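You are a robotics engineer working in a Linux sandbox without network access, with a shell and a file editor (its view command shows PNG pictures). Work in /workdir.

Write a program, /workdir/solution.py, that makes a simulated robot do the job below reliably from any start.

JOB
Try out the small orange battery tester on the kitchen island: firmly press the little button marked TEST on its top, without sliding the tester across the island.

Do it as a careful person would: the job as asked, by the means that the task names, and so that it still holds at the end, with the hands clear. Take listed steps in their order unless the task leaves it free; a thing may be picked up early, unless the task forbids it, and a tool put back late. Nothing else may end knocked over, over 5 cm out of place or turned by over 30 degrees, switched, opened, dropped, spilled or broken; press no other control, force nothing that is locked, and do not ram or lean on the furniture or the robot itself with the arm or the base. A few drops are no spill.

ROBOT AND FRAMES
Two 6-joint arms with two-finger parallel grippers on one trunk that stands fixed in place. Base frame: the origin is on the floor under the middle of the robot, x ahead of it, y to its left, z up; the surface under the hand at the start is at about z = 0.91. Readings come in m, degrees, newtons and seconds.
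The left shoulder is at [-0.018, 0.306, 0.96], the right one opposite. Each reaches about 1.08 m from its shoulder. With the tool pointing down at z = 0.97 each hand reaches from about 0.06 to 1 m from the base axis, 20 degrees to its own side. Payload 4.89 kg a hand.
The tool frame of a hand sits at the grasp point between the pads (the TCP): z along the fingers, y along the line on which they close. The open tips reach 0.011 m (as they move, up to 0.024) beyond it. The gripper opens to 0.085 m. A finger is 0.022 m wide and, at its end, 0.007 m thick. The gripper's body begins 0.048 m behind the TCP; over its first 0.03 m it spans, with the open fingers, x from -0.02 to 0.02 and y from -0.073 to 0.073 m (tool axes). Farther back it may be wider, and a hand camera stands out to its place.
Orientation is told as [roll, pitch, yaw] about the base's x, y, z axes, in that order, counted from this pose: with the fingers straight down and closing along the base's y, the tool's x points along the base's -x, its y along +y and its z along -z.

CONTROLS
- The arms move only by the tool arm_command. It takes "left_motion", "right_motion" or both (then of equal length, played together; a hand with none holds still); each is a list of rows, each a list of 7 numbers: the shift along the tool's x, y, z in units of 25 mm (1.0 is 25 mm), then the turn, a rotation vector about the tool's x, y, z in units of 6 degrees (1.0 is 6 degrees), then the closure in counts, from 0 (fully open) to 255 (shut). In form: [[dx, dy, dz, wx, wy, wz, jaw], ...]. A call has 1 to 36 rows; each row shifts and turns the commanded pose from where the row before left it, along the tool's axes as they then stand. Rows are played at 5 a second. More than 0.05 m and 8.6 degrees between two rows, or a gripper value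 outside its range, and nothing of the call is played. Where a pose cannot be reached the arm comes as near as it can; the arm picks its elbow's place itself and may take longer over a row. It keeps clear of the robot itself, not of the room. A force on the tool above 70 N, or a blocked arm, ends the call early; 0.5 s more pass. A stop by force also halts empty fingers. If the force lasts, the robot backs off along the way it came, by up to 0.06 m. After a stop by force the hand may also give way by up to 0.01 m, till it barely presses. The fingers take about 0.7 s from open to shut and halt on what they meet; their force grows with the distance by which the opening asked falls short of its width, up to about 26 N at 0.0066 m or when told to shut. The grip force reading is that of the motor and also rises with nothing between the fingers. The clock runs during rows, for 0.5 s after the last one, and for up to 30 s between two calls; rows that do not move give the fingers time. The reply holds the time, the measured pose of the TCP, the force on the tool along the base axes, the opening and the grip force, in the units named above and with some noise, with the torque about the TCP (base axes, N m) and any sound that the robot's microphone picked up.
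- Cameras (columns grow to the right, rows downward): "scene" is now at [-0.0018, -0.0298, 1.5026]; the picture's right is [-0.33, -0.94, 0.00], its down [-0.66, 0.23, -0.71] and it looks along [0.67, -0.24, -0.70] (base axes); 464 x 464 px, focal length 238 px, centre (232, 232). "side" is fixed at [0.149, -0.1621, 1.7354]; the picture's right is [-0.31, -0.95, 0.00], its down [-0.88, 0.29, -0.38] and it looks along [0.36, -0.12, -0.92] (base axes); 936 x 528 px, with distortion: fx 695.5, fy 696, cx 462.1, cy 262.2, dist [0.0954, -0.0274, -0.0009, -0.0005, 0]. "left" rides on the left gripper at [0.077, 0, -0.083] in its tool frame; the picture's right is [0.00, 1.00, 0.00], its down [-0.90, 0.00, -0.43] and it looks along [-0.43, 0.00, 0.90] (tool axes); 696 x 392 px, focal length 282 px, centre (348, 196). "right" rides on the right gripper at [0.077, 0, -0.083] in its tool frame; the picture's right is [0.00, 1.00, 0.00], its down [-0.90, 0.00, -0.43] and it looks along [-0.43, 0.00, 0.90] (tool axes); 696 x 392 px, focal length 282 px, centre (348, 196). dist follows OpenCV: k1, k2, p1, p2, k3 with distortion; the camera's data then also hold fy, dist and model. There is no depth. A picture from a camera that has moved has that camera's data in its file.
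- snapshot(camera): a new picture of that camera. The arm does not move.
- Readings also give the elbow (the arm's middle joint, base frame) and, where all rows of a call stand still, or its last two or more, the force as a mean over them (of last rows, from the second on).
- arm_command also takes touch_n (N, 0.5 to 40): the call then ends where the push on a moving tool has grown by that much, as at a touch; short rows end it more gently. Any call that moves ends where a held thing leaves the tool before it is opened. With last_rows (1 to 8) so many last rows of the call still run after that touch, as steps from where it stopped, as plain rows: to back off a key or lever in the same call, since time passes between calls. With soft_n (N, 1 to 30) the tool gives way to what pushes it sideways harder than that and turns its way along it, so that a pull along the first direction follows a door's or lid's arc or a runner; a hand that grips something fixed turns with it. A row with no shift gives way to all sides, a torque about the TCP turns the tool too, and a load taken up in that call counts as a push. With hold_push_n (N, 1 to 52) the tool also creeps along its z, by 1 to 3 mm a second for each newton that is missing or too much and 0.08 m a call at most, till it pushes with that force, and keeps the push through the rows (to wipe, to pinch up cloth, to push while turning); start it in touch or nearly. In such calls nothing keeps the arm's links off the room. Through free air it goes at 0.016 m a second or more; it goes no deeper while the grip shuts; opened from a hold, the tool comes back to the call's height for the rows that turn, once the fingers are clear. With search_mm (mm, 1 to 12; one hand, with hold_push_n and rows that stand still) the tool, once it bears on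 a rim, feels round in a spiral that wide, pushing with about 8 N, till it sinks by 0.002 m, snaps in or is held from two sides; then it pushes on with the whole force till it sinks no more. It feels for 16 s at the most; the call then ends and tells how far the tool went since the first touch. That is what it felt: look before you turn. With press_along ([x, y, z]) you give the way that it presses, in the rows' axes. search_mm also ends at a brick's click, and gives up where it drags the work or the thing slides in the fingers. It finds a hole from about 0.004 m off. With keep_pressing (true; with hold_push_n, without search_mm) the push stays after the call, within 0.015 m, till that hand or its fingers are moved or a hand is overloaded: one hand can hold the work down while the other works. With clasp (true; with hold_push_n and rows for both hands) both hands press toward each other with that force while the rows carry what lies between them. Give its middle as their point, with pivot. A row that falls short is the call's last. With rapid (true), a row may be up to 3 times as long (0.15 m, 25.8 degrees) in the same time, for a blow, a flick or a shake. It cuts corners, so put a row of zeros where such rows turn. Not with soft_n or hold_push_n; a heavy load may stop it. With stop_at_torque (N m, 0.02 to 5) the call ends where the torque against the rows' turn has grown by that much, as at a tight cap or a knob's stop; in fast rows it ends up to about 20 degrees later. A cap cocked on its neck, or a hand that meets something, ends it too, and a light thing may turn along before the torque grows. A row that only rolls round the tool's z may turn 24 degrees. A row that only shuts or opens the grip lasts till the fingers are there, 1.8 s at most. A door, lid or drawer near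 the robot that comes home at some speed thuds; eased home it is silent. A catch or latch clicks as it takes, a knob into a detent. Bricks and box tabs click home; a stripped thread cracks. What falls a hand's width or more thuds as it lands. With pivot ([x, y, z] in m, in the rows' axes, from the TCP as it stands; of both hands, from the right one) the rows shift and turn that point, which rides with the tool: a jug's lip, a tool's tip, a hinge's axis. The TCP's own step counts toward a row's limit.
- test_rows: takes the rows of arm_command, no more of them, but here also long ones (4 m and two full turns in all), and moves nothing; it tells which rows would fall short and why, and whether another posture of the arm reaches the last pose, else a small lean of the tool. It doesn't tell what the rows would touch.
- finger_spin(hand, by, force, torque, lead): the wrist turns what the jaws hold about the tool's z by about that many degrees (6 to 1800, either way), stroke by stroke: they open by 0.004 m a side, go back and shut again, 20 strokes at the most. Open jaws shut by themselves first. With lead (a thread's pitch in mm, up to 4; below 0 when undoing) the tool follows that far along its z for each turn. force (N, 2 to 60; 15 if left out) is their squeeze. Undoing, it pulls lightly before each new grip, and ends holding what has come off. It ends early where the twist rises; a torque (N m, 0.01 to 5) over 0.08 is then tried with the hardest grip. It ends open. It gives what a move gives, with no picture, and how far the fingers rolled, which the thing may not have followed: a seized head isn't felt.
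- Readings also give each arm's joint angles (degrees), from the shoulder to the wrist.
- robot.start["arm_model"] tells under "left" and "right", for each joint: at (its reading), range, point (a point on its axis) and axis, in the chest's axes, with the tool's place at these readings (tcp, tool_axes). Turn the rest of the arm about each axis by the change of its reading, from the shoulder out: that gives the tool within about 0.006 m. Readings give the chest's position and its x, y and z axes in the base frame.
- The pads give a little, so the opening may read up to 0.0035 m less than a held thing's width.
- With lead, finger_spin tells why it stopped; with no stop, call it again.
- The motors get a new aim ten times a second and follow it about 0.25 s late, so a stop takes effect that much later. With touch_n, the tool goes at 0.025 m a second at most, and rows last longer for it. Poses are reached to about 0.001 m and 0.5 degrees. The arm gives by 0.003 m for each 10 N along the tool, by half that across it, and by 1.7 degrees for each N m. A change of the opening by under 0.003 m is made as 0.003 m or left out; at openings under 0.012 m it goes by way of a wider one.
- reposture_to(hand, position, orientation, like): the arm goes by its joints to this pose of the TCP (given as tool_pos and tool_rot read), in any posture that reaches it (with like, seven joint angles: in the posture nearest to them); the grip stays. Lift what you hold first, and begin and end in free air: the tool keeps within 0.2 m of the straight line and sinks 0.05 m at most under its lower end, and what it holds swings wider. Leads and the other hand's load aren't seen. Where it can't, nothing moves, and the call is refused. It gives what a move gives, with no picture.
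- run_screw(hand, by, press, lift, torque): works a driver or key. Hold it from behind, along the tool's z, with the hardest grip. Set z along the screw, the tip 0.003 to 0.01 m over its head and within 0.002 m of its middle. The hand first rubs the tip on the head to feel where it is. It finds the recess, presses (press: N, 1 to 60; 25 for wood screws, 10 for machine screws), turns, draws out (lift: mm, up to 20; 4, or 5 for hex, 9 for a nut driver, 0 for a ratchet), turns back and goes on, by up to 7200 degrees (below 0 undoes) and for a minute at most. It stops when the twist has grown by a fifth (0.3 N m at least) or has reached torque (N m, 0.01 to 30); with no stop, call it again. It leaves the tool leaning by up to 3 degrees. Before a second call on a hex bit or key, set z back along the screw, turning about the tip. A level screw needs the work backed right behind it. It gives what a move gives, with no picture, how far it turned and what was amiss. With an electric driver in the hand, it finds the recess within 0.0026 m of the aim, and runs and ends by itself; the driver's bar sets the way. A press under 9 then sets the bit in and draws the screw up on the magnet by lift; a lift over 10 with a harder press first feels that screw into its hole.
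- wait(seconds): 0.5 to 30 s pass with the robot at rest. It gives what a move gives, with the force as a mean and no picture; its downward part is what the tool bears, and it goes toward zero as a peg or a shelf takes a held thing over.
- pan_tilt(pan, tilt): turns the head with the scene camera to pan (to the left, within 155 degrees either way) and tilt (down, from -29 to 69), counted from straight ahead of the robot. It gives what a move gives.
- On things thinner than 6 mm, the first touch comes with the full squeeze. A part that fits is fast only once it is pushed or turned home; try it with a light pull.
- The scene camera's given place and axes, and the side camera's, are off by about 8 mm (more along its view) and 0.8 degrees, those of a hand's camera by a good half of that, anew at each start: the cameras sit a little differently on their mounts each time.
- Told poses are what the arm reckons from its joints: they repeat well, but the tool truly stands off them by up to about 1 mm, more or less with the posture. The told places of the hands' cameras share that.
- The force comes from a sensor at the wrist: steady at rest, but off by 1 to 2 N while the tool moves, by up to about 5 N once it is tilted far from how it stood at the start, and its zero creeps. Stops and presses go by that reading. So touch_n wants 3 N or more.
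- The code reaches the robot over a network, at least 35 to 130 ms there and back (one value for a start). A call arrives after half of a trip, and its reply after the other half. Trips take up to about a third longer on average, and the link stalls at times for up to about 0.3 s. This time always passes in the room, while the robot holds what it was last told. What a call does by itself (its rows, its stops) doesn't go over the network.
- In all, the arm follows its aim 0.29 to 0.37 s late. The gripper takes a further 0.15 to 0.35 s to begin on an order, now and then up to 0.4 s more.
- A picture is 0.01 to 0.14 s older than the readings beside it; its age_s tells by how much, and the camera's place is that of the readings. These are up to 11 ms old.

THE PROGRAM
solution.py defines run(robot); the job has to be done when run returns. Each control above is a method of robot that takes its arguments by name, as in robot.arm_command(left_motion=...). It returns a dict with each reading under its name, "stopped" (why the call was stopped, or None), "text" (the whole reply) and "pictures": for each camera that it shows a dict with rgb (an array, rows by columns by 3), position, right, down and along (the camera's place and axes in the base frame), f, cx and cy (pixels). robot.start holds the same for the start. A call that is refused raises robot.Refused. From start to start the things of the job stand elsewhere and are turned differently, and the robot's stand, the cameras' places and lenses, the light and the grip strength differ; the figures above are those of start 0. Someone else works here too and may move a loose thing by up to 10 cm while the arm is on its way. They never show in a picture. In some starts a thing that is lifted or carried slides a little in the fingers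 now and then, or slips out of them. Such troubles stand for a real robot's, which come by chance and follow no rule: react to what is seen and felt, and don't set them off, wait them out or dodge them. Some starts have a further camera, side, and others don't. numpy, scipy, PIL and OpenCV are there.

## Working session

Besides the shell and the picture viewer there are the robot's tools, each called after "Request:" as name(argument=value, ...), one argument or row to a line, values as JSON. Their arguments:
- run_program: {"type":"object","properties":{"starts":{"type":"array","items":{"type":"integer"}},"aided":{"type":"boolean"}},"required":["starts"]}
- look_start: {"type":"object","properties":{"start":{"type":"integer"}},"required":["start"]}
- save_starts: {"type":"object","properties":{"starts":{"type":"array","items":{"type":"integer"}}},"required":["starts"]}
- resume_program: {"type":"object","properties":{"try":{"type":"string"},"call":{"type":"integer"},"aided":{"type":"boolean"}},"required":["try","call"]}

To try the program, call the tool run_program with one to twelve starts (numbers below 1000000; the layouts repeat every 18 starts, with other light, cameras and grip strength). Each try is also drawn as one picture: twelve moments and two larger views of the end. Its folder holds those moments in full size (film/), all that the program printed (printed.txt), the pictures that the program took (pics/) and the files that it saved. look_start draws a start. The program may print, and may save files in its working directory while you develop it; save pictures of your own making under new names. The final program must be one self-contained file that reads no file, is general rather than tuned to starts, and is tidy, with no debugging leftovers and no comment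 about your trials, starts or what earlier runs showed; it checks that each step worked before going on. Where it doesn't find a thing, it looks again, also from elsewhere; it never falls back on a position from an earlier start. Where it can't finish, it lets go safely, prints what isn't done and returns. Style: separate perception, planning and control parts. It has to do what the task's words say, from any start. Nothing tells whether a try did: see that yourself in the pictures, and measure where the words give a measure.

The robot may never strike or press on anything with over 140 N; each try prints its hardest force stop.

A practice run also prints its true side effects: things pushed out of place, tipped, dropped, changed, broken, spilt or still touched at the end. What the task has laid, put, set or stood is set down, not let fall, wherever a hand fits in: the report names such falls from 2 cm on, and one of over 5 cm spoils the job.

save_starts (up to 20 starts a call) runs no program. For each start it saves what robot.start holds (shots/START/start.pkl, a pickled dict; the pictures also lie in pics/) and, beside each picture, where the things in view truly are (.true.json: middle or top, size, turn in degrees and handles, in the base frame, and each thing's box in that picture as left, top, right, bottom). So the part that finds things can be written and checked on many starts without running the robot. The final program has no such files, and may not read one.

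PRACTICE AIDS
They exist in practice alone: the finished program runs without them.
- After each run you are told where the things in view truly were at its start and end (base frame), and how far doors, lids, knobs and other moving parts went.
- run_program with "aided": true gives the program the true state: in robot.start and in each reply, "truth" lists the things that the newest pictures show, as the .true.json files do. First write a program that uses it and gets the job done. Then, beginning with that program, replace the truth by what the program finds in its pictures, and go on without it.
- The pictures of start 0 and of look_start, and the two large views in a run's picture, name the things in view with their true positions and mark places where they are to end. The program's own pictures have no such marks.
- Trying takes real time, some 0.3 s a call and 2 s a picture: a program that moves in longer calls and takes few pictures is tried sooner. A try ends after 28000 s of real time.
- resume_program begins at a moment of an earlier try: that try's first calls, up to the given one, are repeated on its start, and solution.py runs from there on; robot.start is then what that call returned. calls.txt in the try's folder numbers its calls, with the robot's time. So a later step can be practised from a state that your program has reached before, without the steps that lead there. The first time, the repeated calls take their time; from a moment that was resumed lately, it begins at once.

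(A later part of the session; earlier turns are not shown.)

Request:
run_program(
  starts=[20000,20667,21334,22001,22668,23335,24002,24669,25336],
)

```text
start 20000: the program ran to its end; ended at 57 s after 30 calls; force stops 0; side effects: none; picture: runs/016_start20000/film.png
truly, at the start (base frame, m): battery tester test button middle [0.574, -0.088, 0.936], slid to -0.0 (shut 0.0, open 0.003); battery tester middle [0.561, -0.055, 0.928], turned 22.0 degrees; lid middle [0.68, -0.54, 1.096], turned 90.0 degrees; battery tester bay spring contact middle [0.529, -0.033, 0.941], slid to -0.0 (shut 0.0, open 0.006); drinking bottle middle [0.68, -0.54, 1.007], turned 90.0 degrees; island drawers top drawer middle [0.534, -0.351, 0.773], slid to 0.0 (shut 0.0, open 0.42)
truly, at the end (base frame, m): battery tester test button middle [0.574, -0.088, 0.936], slid to -0.0 (shut 0.0, open 0.003); battery tester middle [0.561, -0.055, 0.928], turned 22.0 degrees; ball cap middle [0.709, 0.444, 1.158], turned 110.0 degrees; battery tester bay spring contact middle [0.529, -0.033, 0.941], slid to -0.0 (shut 0.0, open 0.006); folded fleece middle [0.7, 0.46, 1.013], turned 90.0 degrees; wicker basket middle [0.7, 0.48, 0.99], turned 90.0 degrees
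truly, parts that move: battery tester test button slides from 0 (shut) to 3 (open) mm: -0 at the start, -0 to 3 on the way, -0 at the end; battery tester bay spring contact slides from 0 (shut) to 6 (open) mm: -0 at the start, -0 to -0 on the way, -0 at the end; island drawers top drawer slides from 0 (shut) to 420 (open) mm: 0 at the start, 0 to 0 on the way, 0 at the end
The TEST button clicked and was held down with 13 N.
The tester stayed in place.

start 20667: the program ran to its end; ended at 62 s after 31 calls; force stops 0; side effects: none; picture: runs/016_start20667/film.png
truly, at the start (base frame, m): battery tester test button middle [0.57, -0.092, 0.936], slid to -0.0 (shut 0.0, open 0.003); battery tester middle [0.547, -0.064, 0.928], turned 40.0 degrees; lid middle [0.68, -0.54, 1.096], turned 90.0 degrees; drinking bottle middle [0.68, -0.54, 1.007], turned 90.0 degrees; battery tester bay spring contact middle [0.51, -0.054, 0.941], slid to -0.0 (shut 0.0, open 0.006); island drawers top drawer middle [0.534, -0.351, 0.773], slid to 0.0 (shut 0.0, open 0.42)
truly, at the end (base frame, m): battery tester test button middle [0.57, -0.092, 0.936], slid to -0.0 (shut 0.0, open 0.003); battery tester middle [0.547, -0.064, 0.928], turned 40.0 degrees; ball cap middle [0.709, 0.444, 1.158], turned 110.0 degrees; battery tester bay spring contact middle [0.51, -0.054, 0.941], slid to -0.0 (shut 0.0, open 0.006); folded fleece middle [0.7, 0.46, 1.013], turned 90.0 degrees; wicker basket middle [0.7, 0.48, 0.99], turned 90.0 degrees
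truly, parts that move: battery tester test button slides from 0 (shut) to 3 (open) mm: -0 at the start, -0 to 3 on the way, -0 at the end; battery tester bay spring contact slides from 0 (shut) to 6 (open) mm: -0 at the start, -0 to -0 on the way, -0 at the end; island drawers top drawer slides from 0 (shut) to 420 (open) mm: 0 at the start, 0 to 0 on the way, 0 at the end
The TEST button clicked and was held down with 15 N.
The tester stayed in place.

start 21334: the program ran to its end; ended at 60 s after 30 calls; force stops 0; side effects: none; picture: runs/016_start21334/film.png
truly, at the start (base frame, m): battery tester test button middle [0.389, -0.323, 0.936], slid to -0.0 (shut 0.0, open 0.003); battery tester middle [0.425, -0.321, 0.928], turned -86.0 degrees; lid middle [0.68, -0.49, 1.096], turned 90.0 degrees; drinking bottle middle [0.68, -0.49, 1.007], turned 90.0 degrees; battery tester bay spring contact middle [0.455, -0.297, 0.941], slid to -0.0 (shut 0.0, open 0.006)
truly, at the end (base frame, m): battery tester test button middle [0.389, -0.323, 0.936], slid to -0.0 (shut 0.0, open 0.003); battery tester middle [0.425, -0.321, 0.928], turned -86.0 degrees; ball cap middle [0.709, 0.494, 1.158], turned 110.0 degrees; battery tester bay spring contact middle [0.455, -0.297, 0.941], slid to -0.0 (shut 0.0, open 0.006); folded fleece middle [0.7, 0.51, 1.013], turned 90.0 degrees; lid middle [0.68, -0.49, 1.096], turned 90.0 degrees; wicker basket middle [0.7, 0.53, 0.99], turned 90.0 degrees
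truly, parts that move: battery tester test button slides from 0 (shut) to 3 (open) mm: -0 at the start, -0 to 3 on the way, -0 at the end; battery tester bay spring contact slides from 0 (shut) to 6 (open) mm: -0 at the start, -0 to -0 on the way, -0 at the end; island drawers top drawer slides from 0 (shut) to 420 (open) mm: 0 at the start, 0 to 0 on the way, 0 at the end
The TEST button clicked and was held down with 13 N.
The tester stayed in place.

start 22001: the program ran to its end; ended at 61 s after 30 calls; force stops 0; side effects: none; picture: runs/016_start22001/film.png
truly, at the start (base frame, m): battery tester test button middle [0.406, -0.167, 0.936], slid to -0.0 (shut 0.0, open 0.003); battery tester middle [0.399, -0.202, 0.928], turned 169.0 degrees; lid middle [0.58, -0.59, 1.096], turned 90.0 degrees; drinking bottle middle [0.58, -0.59, 1.007], turned 90.0 degrees; battery tester bay spring contact middle [0.415, -0.238, 0.941], slid to -0.0 (shut 0.0, open 0.006); island drawers top drawer middle [0.434, -0.401, 0.773], slid to 0.0 (shut 0.0, open 0.42)
truly, at the end (base frame, m): battery tester test button middle [0.406, -0.167, 0.936], slid to -0.0 (shut 0.0, open 0.003); battery tester middle [0.399, -0.202, 0.928], turned 169.0 degrees; ball cap middle [0.609, 0.394, 1.158], turned 110.0 degrees; folded fleece middle [0.6, 0.41, 1.013], turned 90.0 degrees; wicker basket middle [0.6, 0.43, 0.99], turned 90.0 degrees; battery tester bay spring contact middle [0.415, -0.238, 0.941], slid to -0.0 (shut 0.0, open 0.006)
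truly, parts that move: battery tester test button slides from 0 (shut) to 3 (open) mm: -0 at the start, -0 to 3 on the way, -0 at the end; battery tester bay spring contact slides from 0 (shut) to 6 (open) mm: -0 at the start, -0 to -0 on the way, -0 at the end; island drawers top drawer slides from 0 (shut) to 420 (open) mm: 0 at the start, 0 to 0 on the way, 0 at the end
The TEST button clicked and was held down with 13 N.
The tester stayed in place.

start 22668: the program ran to its end; ended at 60 s after 30 calls; force stops 0; side effects: none; picture: runs/016_start22668/film.png
truly, at the start (base frame, m): battery tester test button middle [0.531, -0.134, 0.936], slid to -0.0 (shut 0.0, open 0.003); battery tester middle [0.566, -0.142, 0.928], turned -103.0 degrees; lid middle [0.68, -0.59, 1.096], turned 90.0 degrees; battery tester bay spring contact middle [0.602, -0.128, 0.941], slid to -0.0 (shut 0.0, open 0.006); drinking bottle middle [0.68, -0.59, 1.007], turned 90.0 degrees; island drawers top drawer middle [0.534, -0.401, 0.773], slid to 0.0 (shut 0.0, open 0.42); island baking cabinet drawer middle [0.534, 0.28, 0.773], slid to 0.0 (shut 0.0, open 0.42); ball cap middle [0.709, 0.394, 1.158], turned 110.0 degrees; folded fleece middle [0.7, 0.41, 1.013], turned 90.0 degrees
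truly, at the end (base frame, m): battery tester test button middle [0.531, -0.134, 0.936], slid to -0.0 (shut 0.0, open 0.003); battery tester middle [0.566, -0.142, 0.928], turned -103.0 degrees; ball cap middle [0.709, 0.394, 1.158], turned 110.0 degrees; battery tester bay spring contact middle [0.602, -0.128, 0.941], slid to -0.0 (shut 0.0, open 0.006); folded fleece middle [0.7, 0.41, 1.013], turned 90.0 degrees; wicker basket middle [0.7, 0.43, 0.99], turned 90.0 degrees
truly, parts that move: battery tester test button slides from 0 (shut) to 3 (open) mm: -0 at the start, -0 to 3 on the way, -0 at the end; battery tester bay spring contact slides from 0 (shut) to 6 (open) mm: -0 at the start, -0 to -0 on the way, -0 at the end; island drawers top drawer slides from 0 (shut) to 420 (open) mm: 0 at the start, 0 to 0 on the way, 0 at the end; island baking cabinet drawer slides from 0 (shut) to 420 (open) mm: 0 at the start, 0 to 0 on the way, 0 at the end
The TEST button clicked and was held down with 12 N.
The tester stayed in place.

start 23335: the program ran to its end; ended at 60 s after 31 calls; force stops 0; side effects: none; picture: runs/016_start23335/film.png
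truly, at the start (base frame, m): battery tester test button middle [0.429, -0.05, 0.936], slid to -0.0 (shut 0.0, open 0.003); battery tester middle [0.458, -0.072, 0.928], turned -126.0 degrees; lid middle [0.58, -0.49, 1.096], turned 90.0 degrees; drinking bottle middle [0.58, -0.49, 1.007], turned 90.0 degrees; battery tester bay spring contact middle [0.497, -0.073, 0.941], slid to -0.0 (shut 0.0, open 0.006); island drawers top drawer middle [0.434, -0.301, 0.773], slid to 0.0 (shut 0.0, open 0.42)
truly, at the end (base frame, m): battery tester test button middle [0.429, -0.05, 0.936], slid to -0.0 (shut 0.0, open 0.003); battery tester middle [0.458, -0.072, 0.928], turned -126.0 degrees; ball cap middle [0.609, 0.494, 1.158], turned 110.0 degrees; folded fleece middle [0.6, 0.51, 1.013], turned 90.0 degrees; battery tester bay spring contact middle [0.497, -0.073, 0.941], slid to -0.0 (shut 0.0, open 0.006); wicker basket middle [0.6, 0.53, 0.99], turned 90.0 degrees
truly, parts that move: battery tester test button slides from 0 (shut) to 3 (open) mm: -0 at the start, -0 to 3 on the way, -0 at the end; battery tester bay spring contact slides from 0 (shut) to 6 (open) mm: -0 at the start, -0 to -0 on the way, -0 at the end; island drawers top drawer slides from 0 (shut) to 420 (open) mm: 0 at the start, 0 to 0 on the way, 0 at the end
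The TEST button clicked and was held down with 14 N.
The tester stayed in place.

start 24002: the program ran to its end; ended at 64 s after 30 calls; force stops 0; side effects: none; picture: runs/016_start24002/film.png
truly, at the start (base frame, m): battery tester test button middle [0.364, 0.2, 0.936], slid to -0.0 (shut 0.0, open 0.003); battery tester middle [0.343, 0.171, 0.928], turned 144.0 degrees; ball cap middle [0.609, 0.394, 1.158], turned 110.0 degrees; folded fleece middle [0.6, 0.41, 1.013], turned 90.0 degrees; wicker basket middle [0.6, 0.43, 0.99], turned 90.0 degrees; battery tester bay spring contact middle [0.342, 0.132, 0.941], slid to -0.0 (shut 0.0, open 0.006)
truly, at the end (base frame, m): battery tester test button middle [0.364, 0.2, 0.936], slid to -0.0 (shut 0.0, open 0.003); battery tester middle [0.343, 0.171, 0.928], turned 144.0 degrees; lid middle [0.58, -0.59, 1.096], turned 90.0 degrees; battery tester bay spring contact middle [0.342, 0.132, 0.941], slid to -0.0 (shut 0.0, open 0.006); drinking bottle middle [0.58, -0.59, 1.007], turned 90.0 degrees; ball cap middle [0.609, 0.394, 1.158], turned 110.0 degrees
truly, parts that move: battery tester test button slides from 0 (shut) to 3 (open) mm: -0 at the start, -0 to 3 on the way, -0 at the end; battery tester bay spring contact slides from 0 (shut) to 6 (open) mm: -0 at the start, -0 to -0 on the way, -0 at the end; island baking cabinet drawer slides from 0 (shut) to 420 (open) mm: 0 at the start, 0 to 0 on the way, 0 at the end
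The TEST button clicked and was held down with 14 N.
The tester stayed in place.

start 24669: the program ran to its end; ended at 58 s after 30 calls; force stops 0; side effects: none; picture: runs/016_start24669/film.png
truly, at the start (base frame, m): battery tester test button middle [0.415, -0.147, 0.936], slid to -0.0 (shut 0.0, open 0.003); battery tester middle [0.412, -0.183, 0.928], turned 175.0 degrees; lid middle [0.68, -0.49, 1.096], turned 90.0 degrees; drinking bottle middle [0.68, -0.49, 1.007], turned 90.0 degrees; battery tester bay spring contact middle [0.431, -0.217, 0.941], slid to -0.0 (shut 0.0, open 0.006)
truly, at the end (base frame, m): battery tester test button middle [0.415, -0.147, 0.936], slid to -0.0 (shut 0.0, open 0.003); battery tester middle [0.412, -0.183, 0.928], turned 175.0 degrees; ball cap middle [0.709, 0.494, 1.158], turned 110.0 degrees; battery tester bay spring contact middle [0.431, -0.217, 0.941], slid to -0.0 (shut 0.0, open 0.006); folded fleece middle [0.7, 0.51, 1.013], turned 90.0 degrees; wicker basket middle [0.7, 0.53, 0.99], turned 90.0 degrees
truly, parts that move: battery tester test button slides from 0 (shut) to 3 (open) mm: -0 at the start, -0 to 3 on the way, -0 at the end; battery tester bay spring contact slides from 0 (shut) to 6 (open) mm: -0 at the start, -0 to -0 on the way, -0 at the end; island drawers top drawer slides from 0 (shut) to 420 (open) mm: 0 at the start, 0 to 0 on the way, 0 at the end
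The TEST button clicked and was held down with 15 N.
The tester stayed in place.

start 25336: the program ran to its end; ended at 57 s after 30 calls; force stops 0; side effects: none; picture: runs/016_start25336/film.png
truly, at the start (base frame, m): battery tester test button middle [0.347, -0.047, 0.936], slid to -0.0 (shut 0.0, open 0.003); battery tester middle [0.351, -0.011, 0.928], turned -7.0 degrees; ball cap middle [0.609, 0.394, 1.158], turned 110.0 degrees; lid middle [0.58, -0.59, 1.096], turned 90.0 degrees; folded fleece middle [0.6, 0.41, 1.013], turned 90.0 degrees; battery tester bay spring contact middle [0.333, 0.023, 0.941], slid to -0.0 (shut 0.0, open 0.006); wicker basket middle [0.6, 0.43, 0.99], turned 90.0 degrees; drinking bottle middle [0.58, -0.59, 1.007], turned 90.0 degrees; island baking cabinet drawer middle [0.434, 0.28, 0.773], slid to 0.0 (shut 0.0, open 0.42); island drawers top drawer middle [0.434, -0.401, 0.773], slid to 0.0 (shut 0.0, open 0.42)
truly, at the end (base frame, m): battery tester test button middle [0.347, -0.047, 0.936], slid to -0.0 (shut 0.0, open 0.003); battery tester middle [0.351, -0.011, 0.928], turned -7.0 degrees; ball cap middle [0.609, 0.394, 1.158], turned 110.0 degrees; folded fleece middle [0.6, 0.41, 1.013], turned 90.0 degrees; battery tester bay spring contact middle [0.333, 0.023, 0.941], slid to -0.0 (shut 0.0, open 0.006); wicker basket middle [0.6, 0.43, 0.99], turned 90.0 degrees
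truly, parts that move: battery tester test button slides from 0 (shut) to 3 (open) mm: -0 at the start, -0 to 3 on the way, -0 at the end; battery tester bay spring contact slides from 0 (shut) to 6 (open) mm: -0 at the start, -0 to -0 on the way, -0 at the end; island baking cabinet drawer slides from 0 (shut) to 420 (open) mm: 0 at the start, 0 to 0 on the way, 0 at the end; island drawers top drawer slides from 0 (shut) to 420 (open) mm: 0 at the start, 0 to 0 on the way, 0 at the end
The TEST button clicked and was held down with 13 N.
The tester stayed in place.
```

Request:
run_program(
  starts=[26003,26670,27337,28004,28671,29338,30005,30672,31339],
)

```text
start 26003: the program ran to its end; ended at 58 s after 30 calls; force stops 0; side effects: none; picture: runs/017_start26003/film.png
truly, at the start (base frame, m): battery tester test button middle [0.461, -0.072, 0.936], slid to -0.0 (shut 0.0, open 0.003); battery tester middle [0.452, -0.107, 0.928], turned 165.0 degrees; battery tester bay spring contact middle [0.465, -0.144, 0.941], slid to -0.0 (shut 0.0, open 0.006); lid middle [0.58, -0.54, 1.096], turned 90.0 degrees; ball cap middle [0.609, 0.444, 1.158], turned 110.0 degrees; folded fleece middle [0.6, 0.46, 1.013], turned 90.0 degrees; drinking bottle middle [0.58, -0.54, 1.007], turned 90.0 degrees; wicker basket middle [0.6, 0.48, 0.99], turned 90.0 degrees; island baking cabinet drawer middle [0.434, 0.33, 0.773], slid to 0.0 (shut 0.0, open 0.42)
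truly, at the end (base frame, m): battery tester test button middle [0.461, -0.072, 0.936], slid to -0.0 (shut 0.0, open 0.003); battery tester middle [0.452, -0.107, 0.928], turned 165.0 degrees; ball cap middle [0.609, 0.444, 1.158], turned 110.0 degrees; folded fleece middle [0.6, 0.46, 1.013], turned 90.0 degrees; battery tester bay spring contact middle [0.465, -0.144, 0.941], slid to -0.0 (shut 0.0, open 0.006); wicker basket middle [0.6, 0.48, 0.99], turned 90.0 degrees
truly, parts that move: battery tester test button slides from 0 (shut) to 3 (open) mm: -0 at the start, -0 to 3 on the way, -0 at the end; battery tester bay spring contact slides from 0 (shut) to 6 (open) mm: -0 at the start, -0 to -0 on the way, -0 at the end; island baking cabinet drawer slides from 0 (shut) to 420 (open) mm: 0 at the start, 0 to 0 on the way, 0 at the end; island drawers top drawer slides from 0 (shut) to 420 (open) mm: 0 at the start, 0 to 0 on the way, 0 at the end
The TEST button clicked and was held down with 16 N.
The tester stayed in place.

start 26670: the program ran to its end; ended at 62 s after 31 calls; force stops 0; side effects: none; picture: runs/017_start26670/film.png
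truly, at the start (base frame, m): battery tester test button middle [0.603, -0.157, 0.936], slid to -0.0 (shut 0.0, open 0.003); battery tester middle [0.567, -0.157, 0.928], turned 90.0 degrees; lid middle [0.68, -0.49, 1.096], turned 90.0 degrees; drinking bottle middle [0.68, -0.49, 1.007], turned 90.0 degrees; battery tester bay spring contact middle [0.535, -0.179, 0.941], slid to -0.0 (shut 0.0, open 0.006); island drawers top drawer middle [0.534, -0.301, 0.773], slid to 0.0 (shut 0.0, open 0.42)
truly, at the end (base frame, m): battery tester test button middle [0.603, -0.157, 0.936], slid to -0.0 (shut 0.0, open 0.003); battery tester middle [0.567, -0.157, 0.928], turned 91.0 degrees; battery tester bay spring contact middle [0.535, -0.179, 0.941], slid to -0.0 (shut 0.0, open 0.006); folded fleece middle [0.7, 0.51, 1.013], turned 90.0 degrees; wicker basket middle [0.7, 0.53, 0.99], turned 90.0 degrees; lid middle [0.68, -0.49, 1.096], turned 90.0 degrees
truly, parts that move: battery tester test button slides from 0 (shut) to 3 (open) mm: -0 at the start, -0 to 3 on the way, -0 at the end; battery tester bay spring contact slides from 0 (shut) to 6 (open) mm: -0 at the start, -0 to -0 on the way, -0 at the end; island drawers top drawer slides from 0 (shut) to 420 (open) mm: 0 at the start, 0 to 0 on the way, 0 at the end
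The TEST button clicked and was held down with 14 N.
The tester stayed in place.

start 27337: the program ran to its end; ended at 60 s after 32 calls; force stops 0; side effects: none; picture: runs/017_start27337/film.png
truly, at the start (base frame, m): battery tester test button middle [0.687, -0.014, 0.936], slid to -0.0 (shut 0.0, open 0.003); battery tester middle [0.687, -0.05, 0.928], turned 180.0 degrees; ball cap middle [0.659, 0.444, 1.158], turned 110.0 degrees; folded fleece middle [0.65, 0.46, 1.013], turned 90.0 degrees; wicker basket middle [0.65, 0.48, 0.99], turned 90.0 degrees; lid middle [0.63, -0.54, 1.096], turned 90.0 degrees; battery tester bay spring contact middle [0.709, -0.082, 0.941], slid to -0.0 (shut 0.0, open 0.006); drinking bottle middle [0.63, -0.54, 1.007], turned 90.0 degrees; island baking cabinet drawer middle [0.484, 0.33, 0.773], slid to 0.0 (shut 0.0, open 0.42)
truly, at the end (base frame, m): battery tester test button middle [0.687, -0.014, 0.936], slid to -0.0 (shut 0.0, open 0.003); battery tester middle [0.687, -0.05, 0.928], turned 180.0 degrees; ball cap middle [0.659, 0.444, 1.158], turned 110.0 degrees; folded fleece middle [0.65, 0.46, 1.013], turned 90.0 degrees; battery tester bay spring contact middle [0.709, -0.082, 0.941], slid to -0.0 (shut 0.0, open 0.006); wicker basket middle [0.65, 0.48, 0.99], turned 90.0 degrees
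truly, parts that move: battery tester test button slides from 0 (shut) to 3 (open) mm: -0 at the start, -0 to 3 on the way, -0 at the end; battery tester bay spring contact slides from 0 (shut) to 6 (open) mm: -0 at the start, -0 to -0 on the way, -0 at the end; island baking cabinet drawer slides from 0 (shut) to 420 (open) mm: 0 at the start, 0 to 0 on the way, 0 at the end; island drawers top drawer slides from 0 (shut) to 420 (open) mm: 0 at the start, 0 to 0 on the way, 0 at the end
The TEST button clicked and was held down with 15 N.
The tester stayed in place.

start 28004: the program ran to its end; ended at 59 s after 30 calls; force stops 0; side effects: none; picture: runs/017_start28004/film.png
truly, at the start (base frame, m): battery tester test button middle [0.39, 0.049, 0.936], slid to -0.0 (shut 0.0, open 0.003); battery tester middle [0.374, 0.017, 0.928], turned 153.0 degrees; ball cap middle [0.659, 0.444, 1.158], turned 110.0 degrees; folded fleece middle [0.65, 0.46, 1.013], turned 90.0 degrees; wicker basket middle [0.65, 0.48, 0.99], turned 90.0 degrees; battery tester bay spring contact middle [0.379, -0.021, 0.941], slid to -0.0 (shut 0.0, open 0.006); island baking cabinet drawer middle [0.484, 0.33, 0.773], slid to 0.0 (shut 0.0, open 0.42); lid middle [0.63, -0.54, 1.096], turned 90.0 degrees; drinking bottle middle [0.63, -0.54, 1.007], turned 90.0 degrees; island drawers top drawer middle [0.484, -0.351, 0.773], slid to 0.0 (shut 0.0, open 0.42)
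truly, at the end (base frame, m): battery tester test button middle [0.39, 0.049, 0.936], slid to -0.0 (shut 0.0, open 0.003); battery tester middle [0.374, 0.017, 0.928], turned 153.0 degrees; lid middle [0.63, -0.54, 1.096], turned 90.0 degrees; battery tester bay spring contact middle [0.379, -0.021, 0.941], slid to -0.0 (shut 0.0, open 0.006); drinking bottle middle [0.63, -0.54, 1.007], turned 90.0 degrees
truly, parts that move: battery tester test button slides from 0 (shut) to 3 (open) mm: -0 at the start, -0 to 3 on the way, -0 at the end; battery tester bay spring contact slides from 0 (shut) to 6 (open) mm: -0 at the start, -0 to -0 on the way, -0 at the end; island baking cabinet drawer slides from 0 (shut) to 420 (open) mm: 0 at the start, 0 to 0 on the way, 0 at the end; island drawers top drawer slides from 0 (shut) to 420 (open) mm: 0 at the start, 0 to 0 on the way, 0 at the end
The TEST button clicked and was held down with 12 N.
The tester stayed in place.

start 28671: the program ran to its end; ended at 58 s after 30 calls; force stops 0; side effects: none; picture: runs/017_start28671/film.png
truly, at the start (base frame, m): battery tester test button middle [0.469, 0.101, 0.936], slid to -0.0 (shut 0.0, open 0.003); battery tester middle [0.446, 0.129, 0.928], turned 40.0 degrees; ball cap middle [0.609, 0.444, 1.158], turned 110.0 degrees; folded fleece middle [0.6, 0.46, 1.013], turned 90.0 degrees; battery tester bay spring contact middle [0.409, 0.14, 0.941], slid to -0.0 (shut 0.0, open 0.006); wicker basket middle [0.6, 0.48, 0.99], turned 90.0 degrees; island baking cabinet drawer middle [0.434, 0.33, 0.773], slid to 0.0 (shut 0.0, open 0.42)
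truly, at the end (base frame, m): battery tester test button middle [0.469, 0.101, 0.936], slid to -0.0 (shut 0.0, open 0.003); battery tester middle [0.446, 0.129, 0.928], turned 40.0 degrees; lid middle [0.58, -0.54, 1.096], turned 90.0 degrees; battery tester bay spring contact middle [0.409, 0.14, 0.941], slid to -0.0 (shut 0.0, open 0.006); drinking bottle middle [0.58, -0.54, 1.007], turned 90.0 degrees; ball cap middle [0.609, 0.444, 1.158], turned 110.0 degrees
truly, parts that move: battery tester test button slides from 0 (shut) to 3 (open) mm: -0 at the start, -0 to 3 on the way, -0 at the end; battery tester bay spring contact slides from 0 (shut) to 6 (open) mm: -0 at the start, -0 to -0 on the way, -0 at the end; island baking cabinet drawer slides from 0 (shut) to 420 (open) mm: 0 at the start, 0 to 0 on the way, 0 at the end
The TEST button clicked and was held down with 13 N.
The tester stayed in place.

start 29338: the program ran to its end; ended at 60 s after 30 calls; force stops 0; side effects: none; picture: runs/017_start29338/film.png
truly, at the start (base frame, m): battery tester test button middle [0.496, 0.097, 0.936], slid to -0.0 (shut 0.0, open 0.003); battery tester middle [0.46, 0.098, 0.928], turned 89.0 degrees; ball cap middle [0.659, 0.444, 1.158], turned 110.0 degrees; folded fleece middle [0.65, 0.46, 1.013], turned 90.0 degrees; wicker basket middle [0.65, 0.48, 0.99], turned 90.0 degrees; battery tester bay spring contact middle [0.428, 0.077, 0.941], slid to -0.0 (shut 0.0, open 0.006); drinking bottle middle [0.63, -0.54, 1.007], turned 90.0 degrees; island drawers top drawer middle [0.484, -0.351, 0.773], slid to 0.0 (shut 0.0, open 0.42)
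truly, at the end (base frame, m): battery tester test button middle [0.496, 0.097, 0.936], slid to -0.0 (shut 0.0, open 0.003); battery tester middle [0.46, 0.098, 0.928], turned 89.0 degrees; battery tester bay spring contact middle [0.428, 0.077, 0.941], slid to -0.0 (shut 0.0, open 0.006); drinking bottle middle [0.63, -0.54, 1.007], turned 90.0 degrees
truly, parts that move: battery tester test button slides from 0 (shut) to 3 (open) mm: -0 at the start, -0 to 3 on the way, -0 at the end; battery tester bay spring contact slides from 0 (shut) to 6 (open) mm: -0 at the start, -0 to -0 on the way, -0 at the end; island drawers top drawer slides from 0 (shut) to 420 (open) mm: 0 at the start, 0 to 0 on the way, 0 at the end; island baking cabinet drawer slides from 0 (shut) to 420 (open) mm: 0 at the start, 0 to 0 on the way, 0 at the end
The TEST button clicked and was held down with 14 N.
The tester stayed in place.

start 30005: the program ran to its end; ended at 60 s after 30 calls; force stops 0; side effects: none; picture: runs/017_start30005/film.png
truly, at the start (base frame, m): battery tester test button middle [0.389, -0.233, 0.936], slid to -0.0 (shut 0.0, open 0.003); battery tester middle [0.418, -0.255, 0.928], turned -126.0 degrees; lid middle [0.63, -0.54, 1.096], turned 90.0 degrees; drinking bottle middle [0.63, -0.54, 1.007], turned 90.0 degrees; battery tester bay spring contact middle [0.457, -0.256, 0.941], slid to -0.0 (shut 0.0, open 0.006)
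truly, at the end (base frame, m): battery tester test button middle [0.389, -0.233, 0.936], slid to -0.0 (shut 0.0, open 0.003); battery tester middle [0.418, -0.255, 0.928], turned -126.0 degrees; folded fleece middle [0.65, 0.46, 1.013], turned 90.0 degrees; battery tester bay spring contact middle [0.457, -0.256, 0.941], slid to -0.0 (shut 0.0, open 0.006); wicker basket middle [0.65, 0.48, 0.99], turned 90.0 degrees; lid middle [0.63, -0.54, 1.096], turned 90.0 degrees
truly, parts that move: battery tester test button slides from 0 (shut) to 3 (open) mm: -0 at the start, -0 to 3 on the way, -0 at the end; battery tester bay spring contact slides from 0 (shut) to 6 (open) mm: -0 at the start, -0 to -0 on the way, -0 at the end; island drawers top drawer slides from 0 (shut) to 420 (open) mm: 0 at the start, 0 to 0 on the way, 0 at the end
The TEST button clicked and was held down with 13 N.
The tester stayed in place.

start 30672: the program ran to its end; ended at 58 s after 30 calls; force stops 0; side effects: none; picture: runs/017_start30672/film.png
truly, at the start (base frame, m): battery tester test button middle [0.489, -0.23, 0.936], slid to -0.0 (shut 0.0, open 0.003); battery tester middle [0.482, -0.195, 0.928], turned 12.0 degrees; lid middle [0.63, -0.59, 1.096], turned 90.0 degrees; battery tester bay spring contact middle [0.454, -0.168, 0.941], slid to -0.0 (shut 0.0, open 0.006); drinking bottle middle [0.63, -0.59, 1.007], turned 90.0 degrees; island drawers top drawer middle [0.484, -0.401, 0.773], slid to 0.0 (shut 0.0, open 0.42)
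truly, at the end (base frame, m): battery tester test button middle [0.489, -0.23, 0.936], slid to -0.0 (shut 0.0, open 0.003); battery tester middle [0.482, -0.195, 0.928], turned 12.0 degrees; ball cap middle [0.659, 0.394, 1.158], turned 110.0 degrees; folded fleece middle [0.65, 0.41, 1.013], turned 90.0 degrees; battery tester bay spring contact middle [0.454, -0.168, 0.941], slid to -0.0 (shut 0.0, open 0.006); wicker basket middle [0.65, 0.43, 0.99], turned 90.0 degrees
truly, parts that move: battery tester test button slides from 0 (shut) to 3 (open) mm: -0 at the start, -0 to 3 on the way, -0 at the end; battery tester bay spring contact slides from 0 (shut) to 6 (open) mm: -0 at the start, -0 to -0 on the way, -0 at the end; island drawers top drawer slides from 0 (shut) to 420 (open) mm: 0 at the start, 0 to 0 on the way, 0 at the end
The TEST button clicked and was held down with 15 N.
The tester stayed in place.

start 31339: the program ran to its end; ended at 61 s after 30 calls; force stops 0; side effects: none; picture: runs/017_start31339/film.png
truly, at the start (base frame, m): battery tester test button middle [0.405, 0.239, 0.936], slid to -0.0 (shut 0.0, open 0.003); battery tester middle [0.436, 0.221, 0.928], turned -120.0 degrees; ball cap middle [0.659, 0.444, 1.158], turned 110.0 degrees; battery tester bay spring contact middle [0.475, 0.224, 0.941], slid to -0.0 (shut 0.0, open 0.006); folded fleece middle [0.65, 0.46, 1.013], turned 90.0 degrees; wicker basket middle [0.65, 0.48, 0.99], turned 90.0 degrees; island baking cabinet drawer middle [0.484, 0.33, 0.773], slid to 0.0 (shut 0.0, open 0.42)
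truly, at the end (base frame, m): battery tester test button middle [0.405, 0.239, 0.936], slid to -0.0 (shut 0.0, open 0.003); battery tester middle [0.436, 0.221, 0.928], turned -120.0 degrees; battery tester bay spring contact middle [0.475, 0.224, 0.941], slid to -0.0 (shut 0.0, open 0.006); drinking bottle middle [0.63, -0.54, 1.007], turned 90.0 degrees; ball cap middle [0.659, 0.444, 1.158], turned 110.0 degrees; folded fleece middle [0.65, 0.46, 1.013], turned 90.0 degrees
truly, parts that move: battery tester test button slides from 0 (shut) to 3 (open) mm: -0 at the start, -0 to 3 on the way, -0 at the end; battery tester bay spring contact slides from 0 (shut) to 6 (open) mm: -0 at the start, -0 to -0 on the way, -0 at the end; island baking cabinet drawer slides from 0 (shut) to 420 (open) mm: 0 at the start, 0 to 0 on the way, 0 at the end
The TEST button clicked and was held down with 13 N.
The tester stayed in place.
```

```bash
cd /workdir && md5sum solution.py dev/master.py runs/017_start31339/solution.py && grep -c "truth\|DBG\|fake" solution.py; cat runs/016_*/printed.txt runs/017_*/printed.txt | sed 's/[0-9]\+ N/_ N/' | sort | uniq -c; grep -n "#" solution.py
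```

```text
bccf7942df7890ddbbe75c14835bd98e  solution.py
bccf7942df7890ddbbe75c14835bd98e  dev/master.py
bccf7942df7890ddbbe75c14835bd98e  runs/017_start31339/solution.py
0
     18 The TEST button clicked and was held down with _ N.
     18 The tester stayed in place.
15:# The island and the tester. The tester's y runs from its button to its battery bay.
26:# The arms: where each turns on the trunk, and how far its wrist stands inward of that axis.
31:# The hand, in its tool frame. Balls (x, y, z, radius) cover the gripper, the camera and the wrist.
61:# ---------------------------------------------------------------- perception
64:# How much of the tester has to be in view; close up, the fingers hide more of it.
238:# ------------------------------------------------------------------ planning
338:# ------------------------------------------------------------------- control
```

View /workdir/runs/017_start27337/film.png

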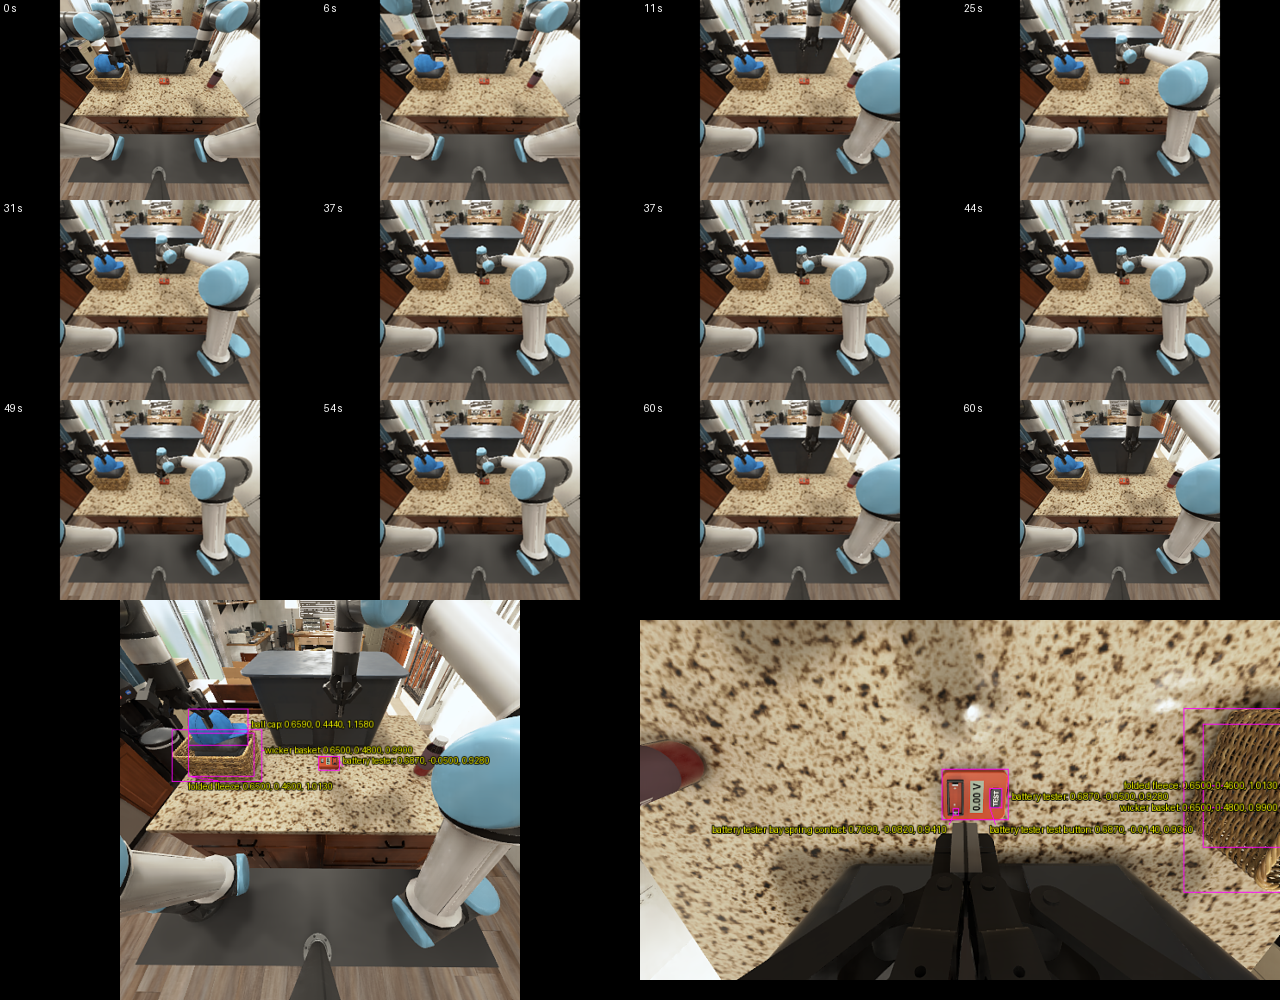

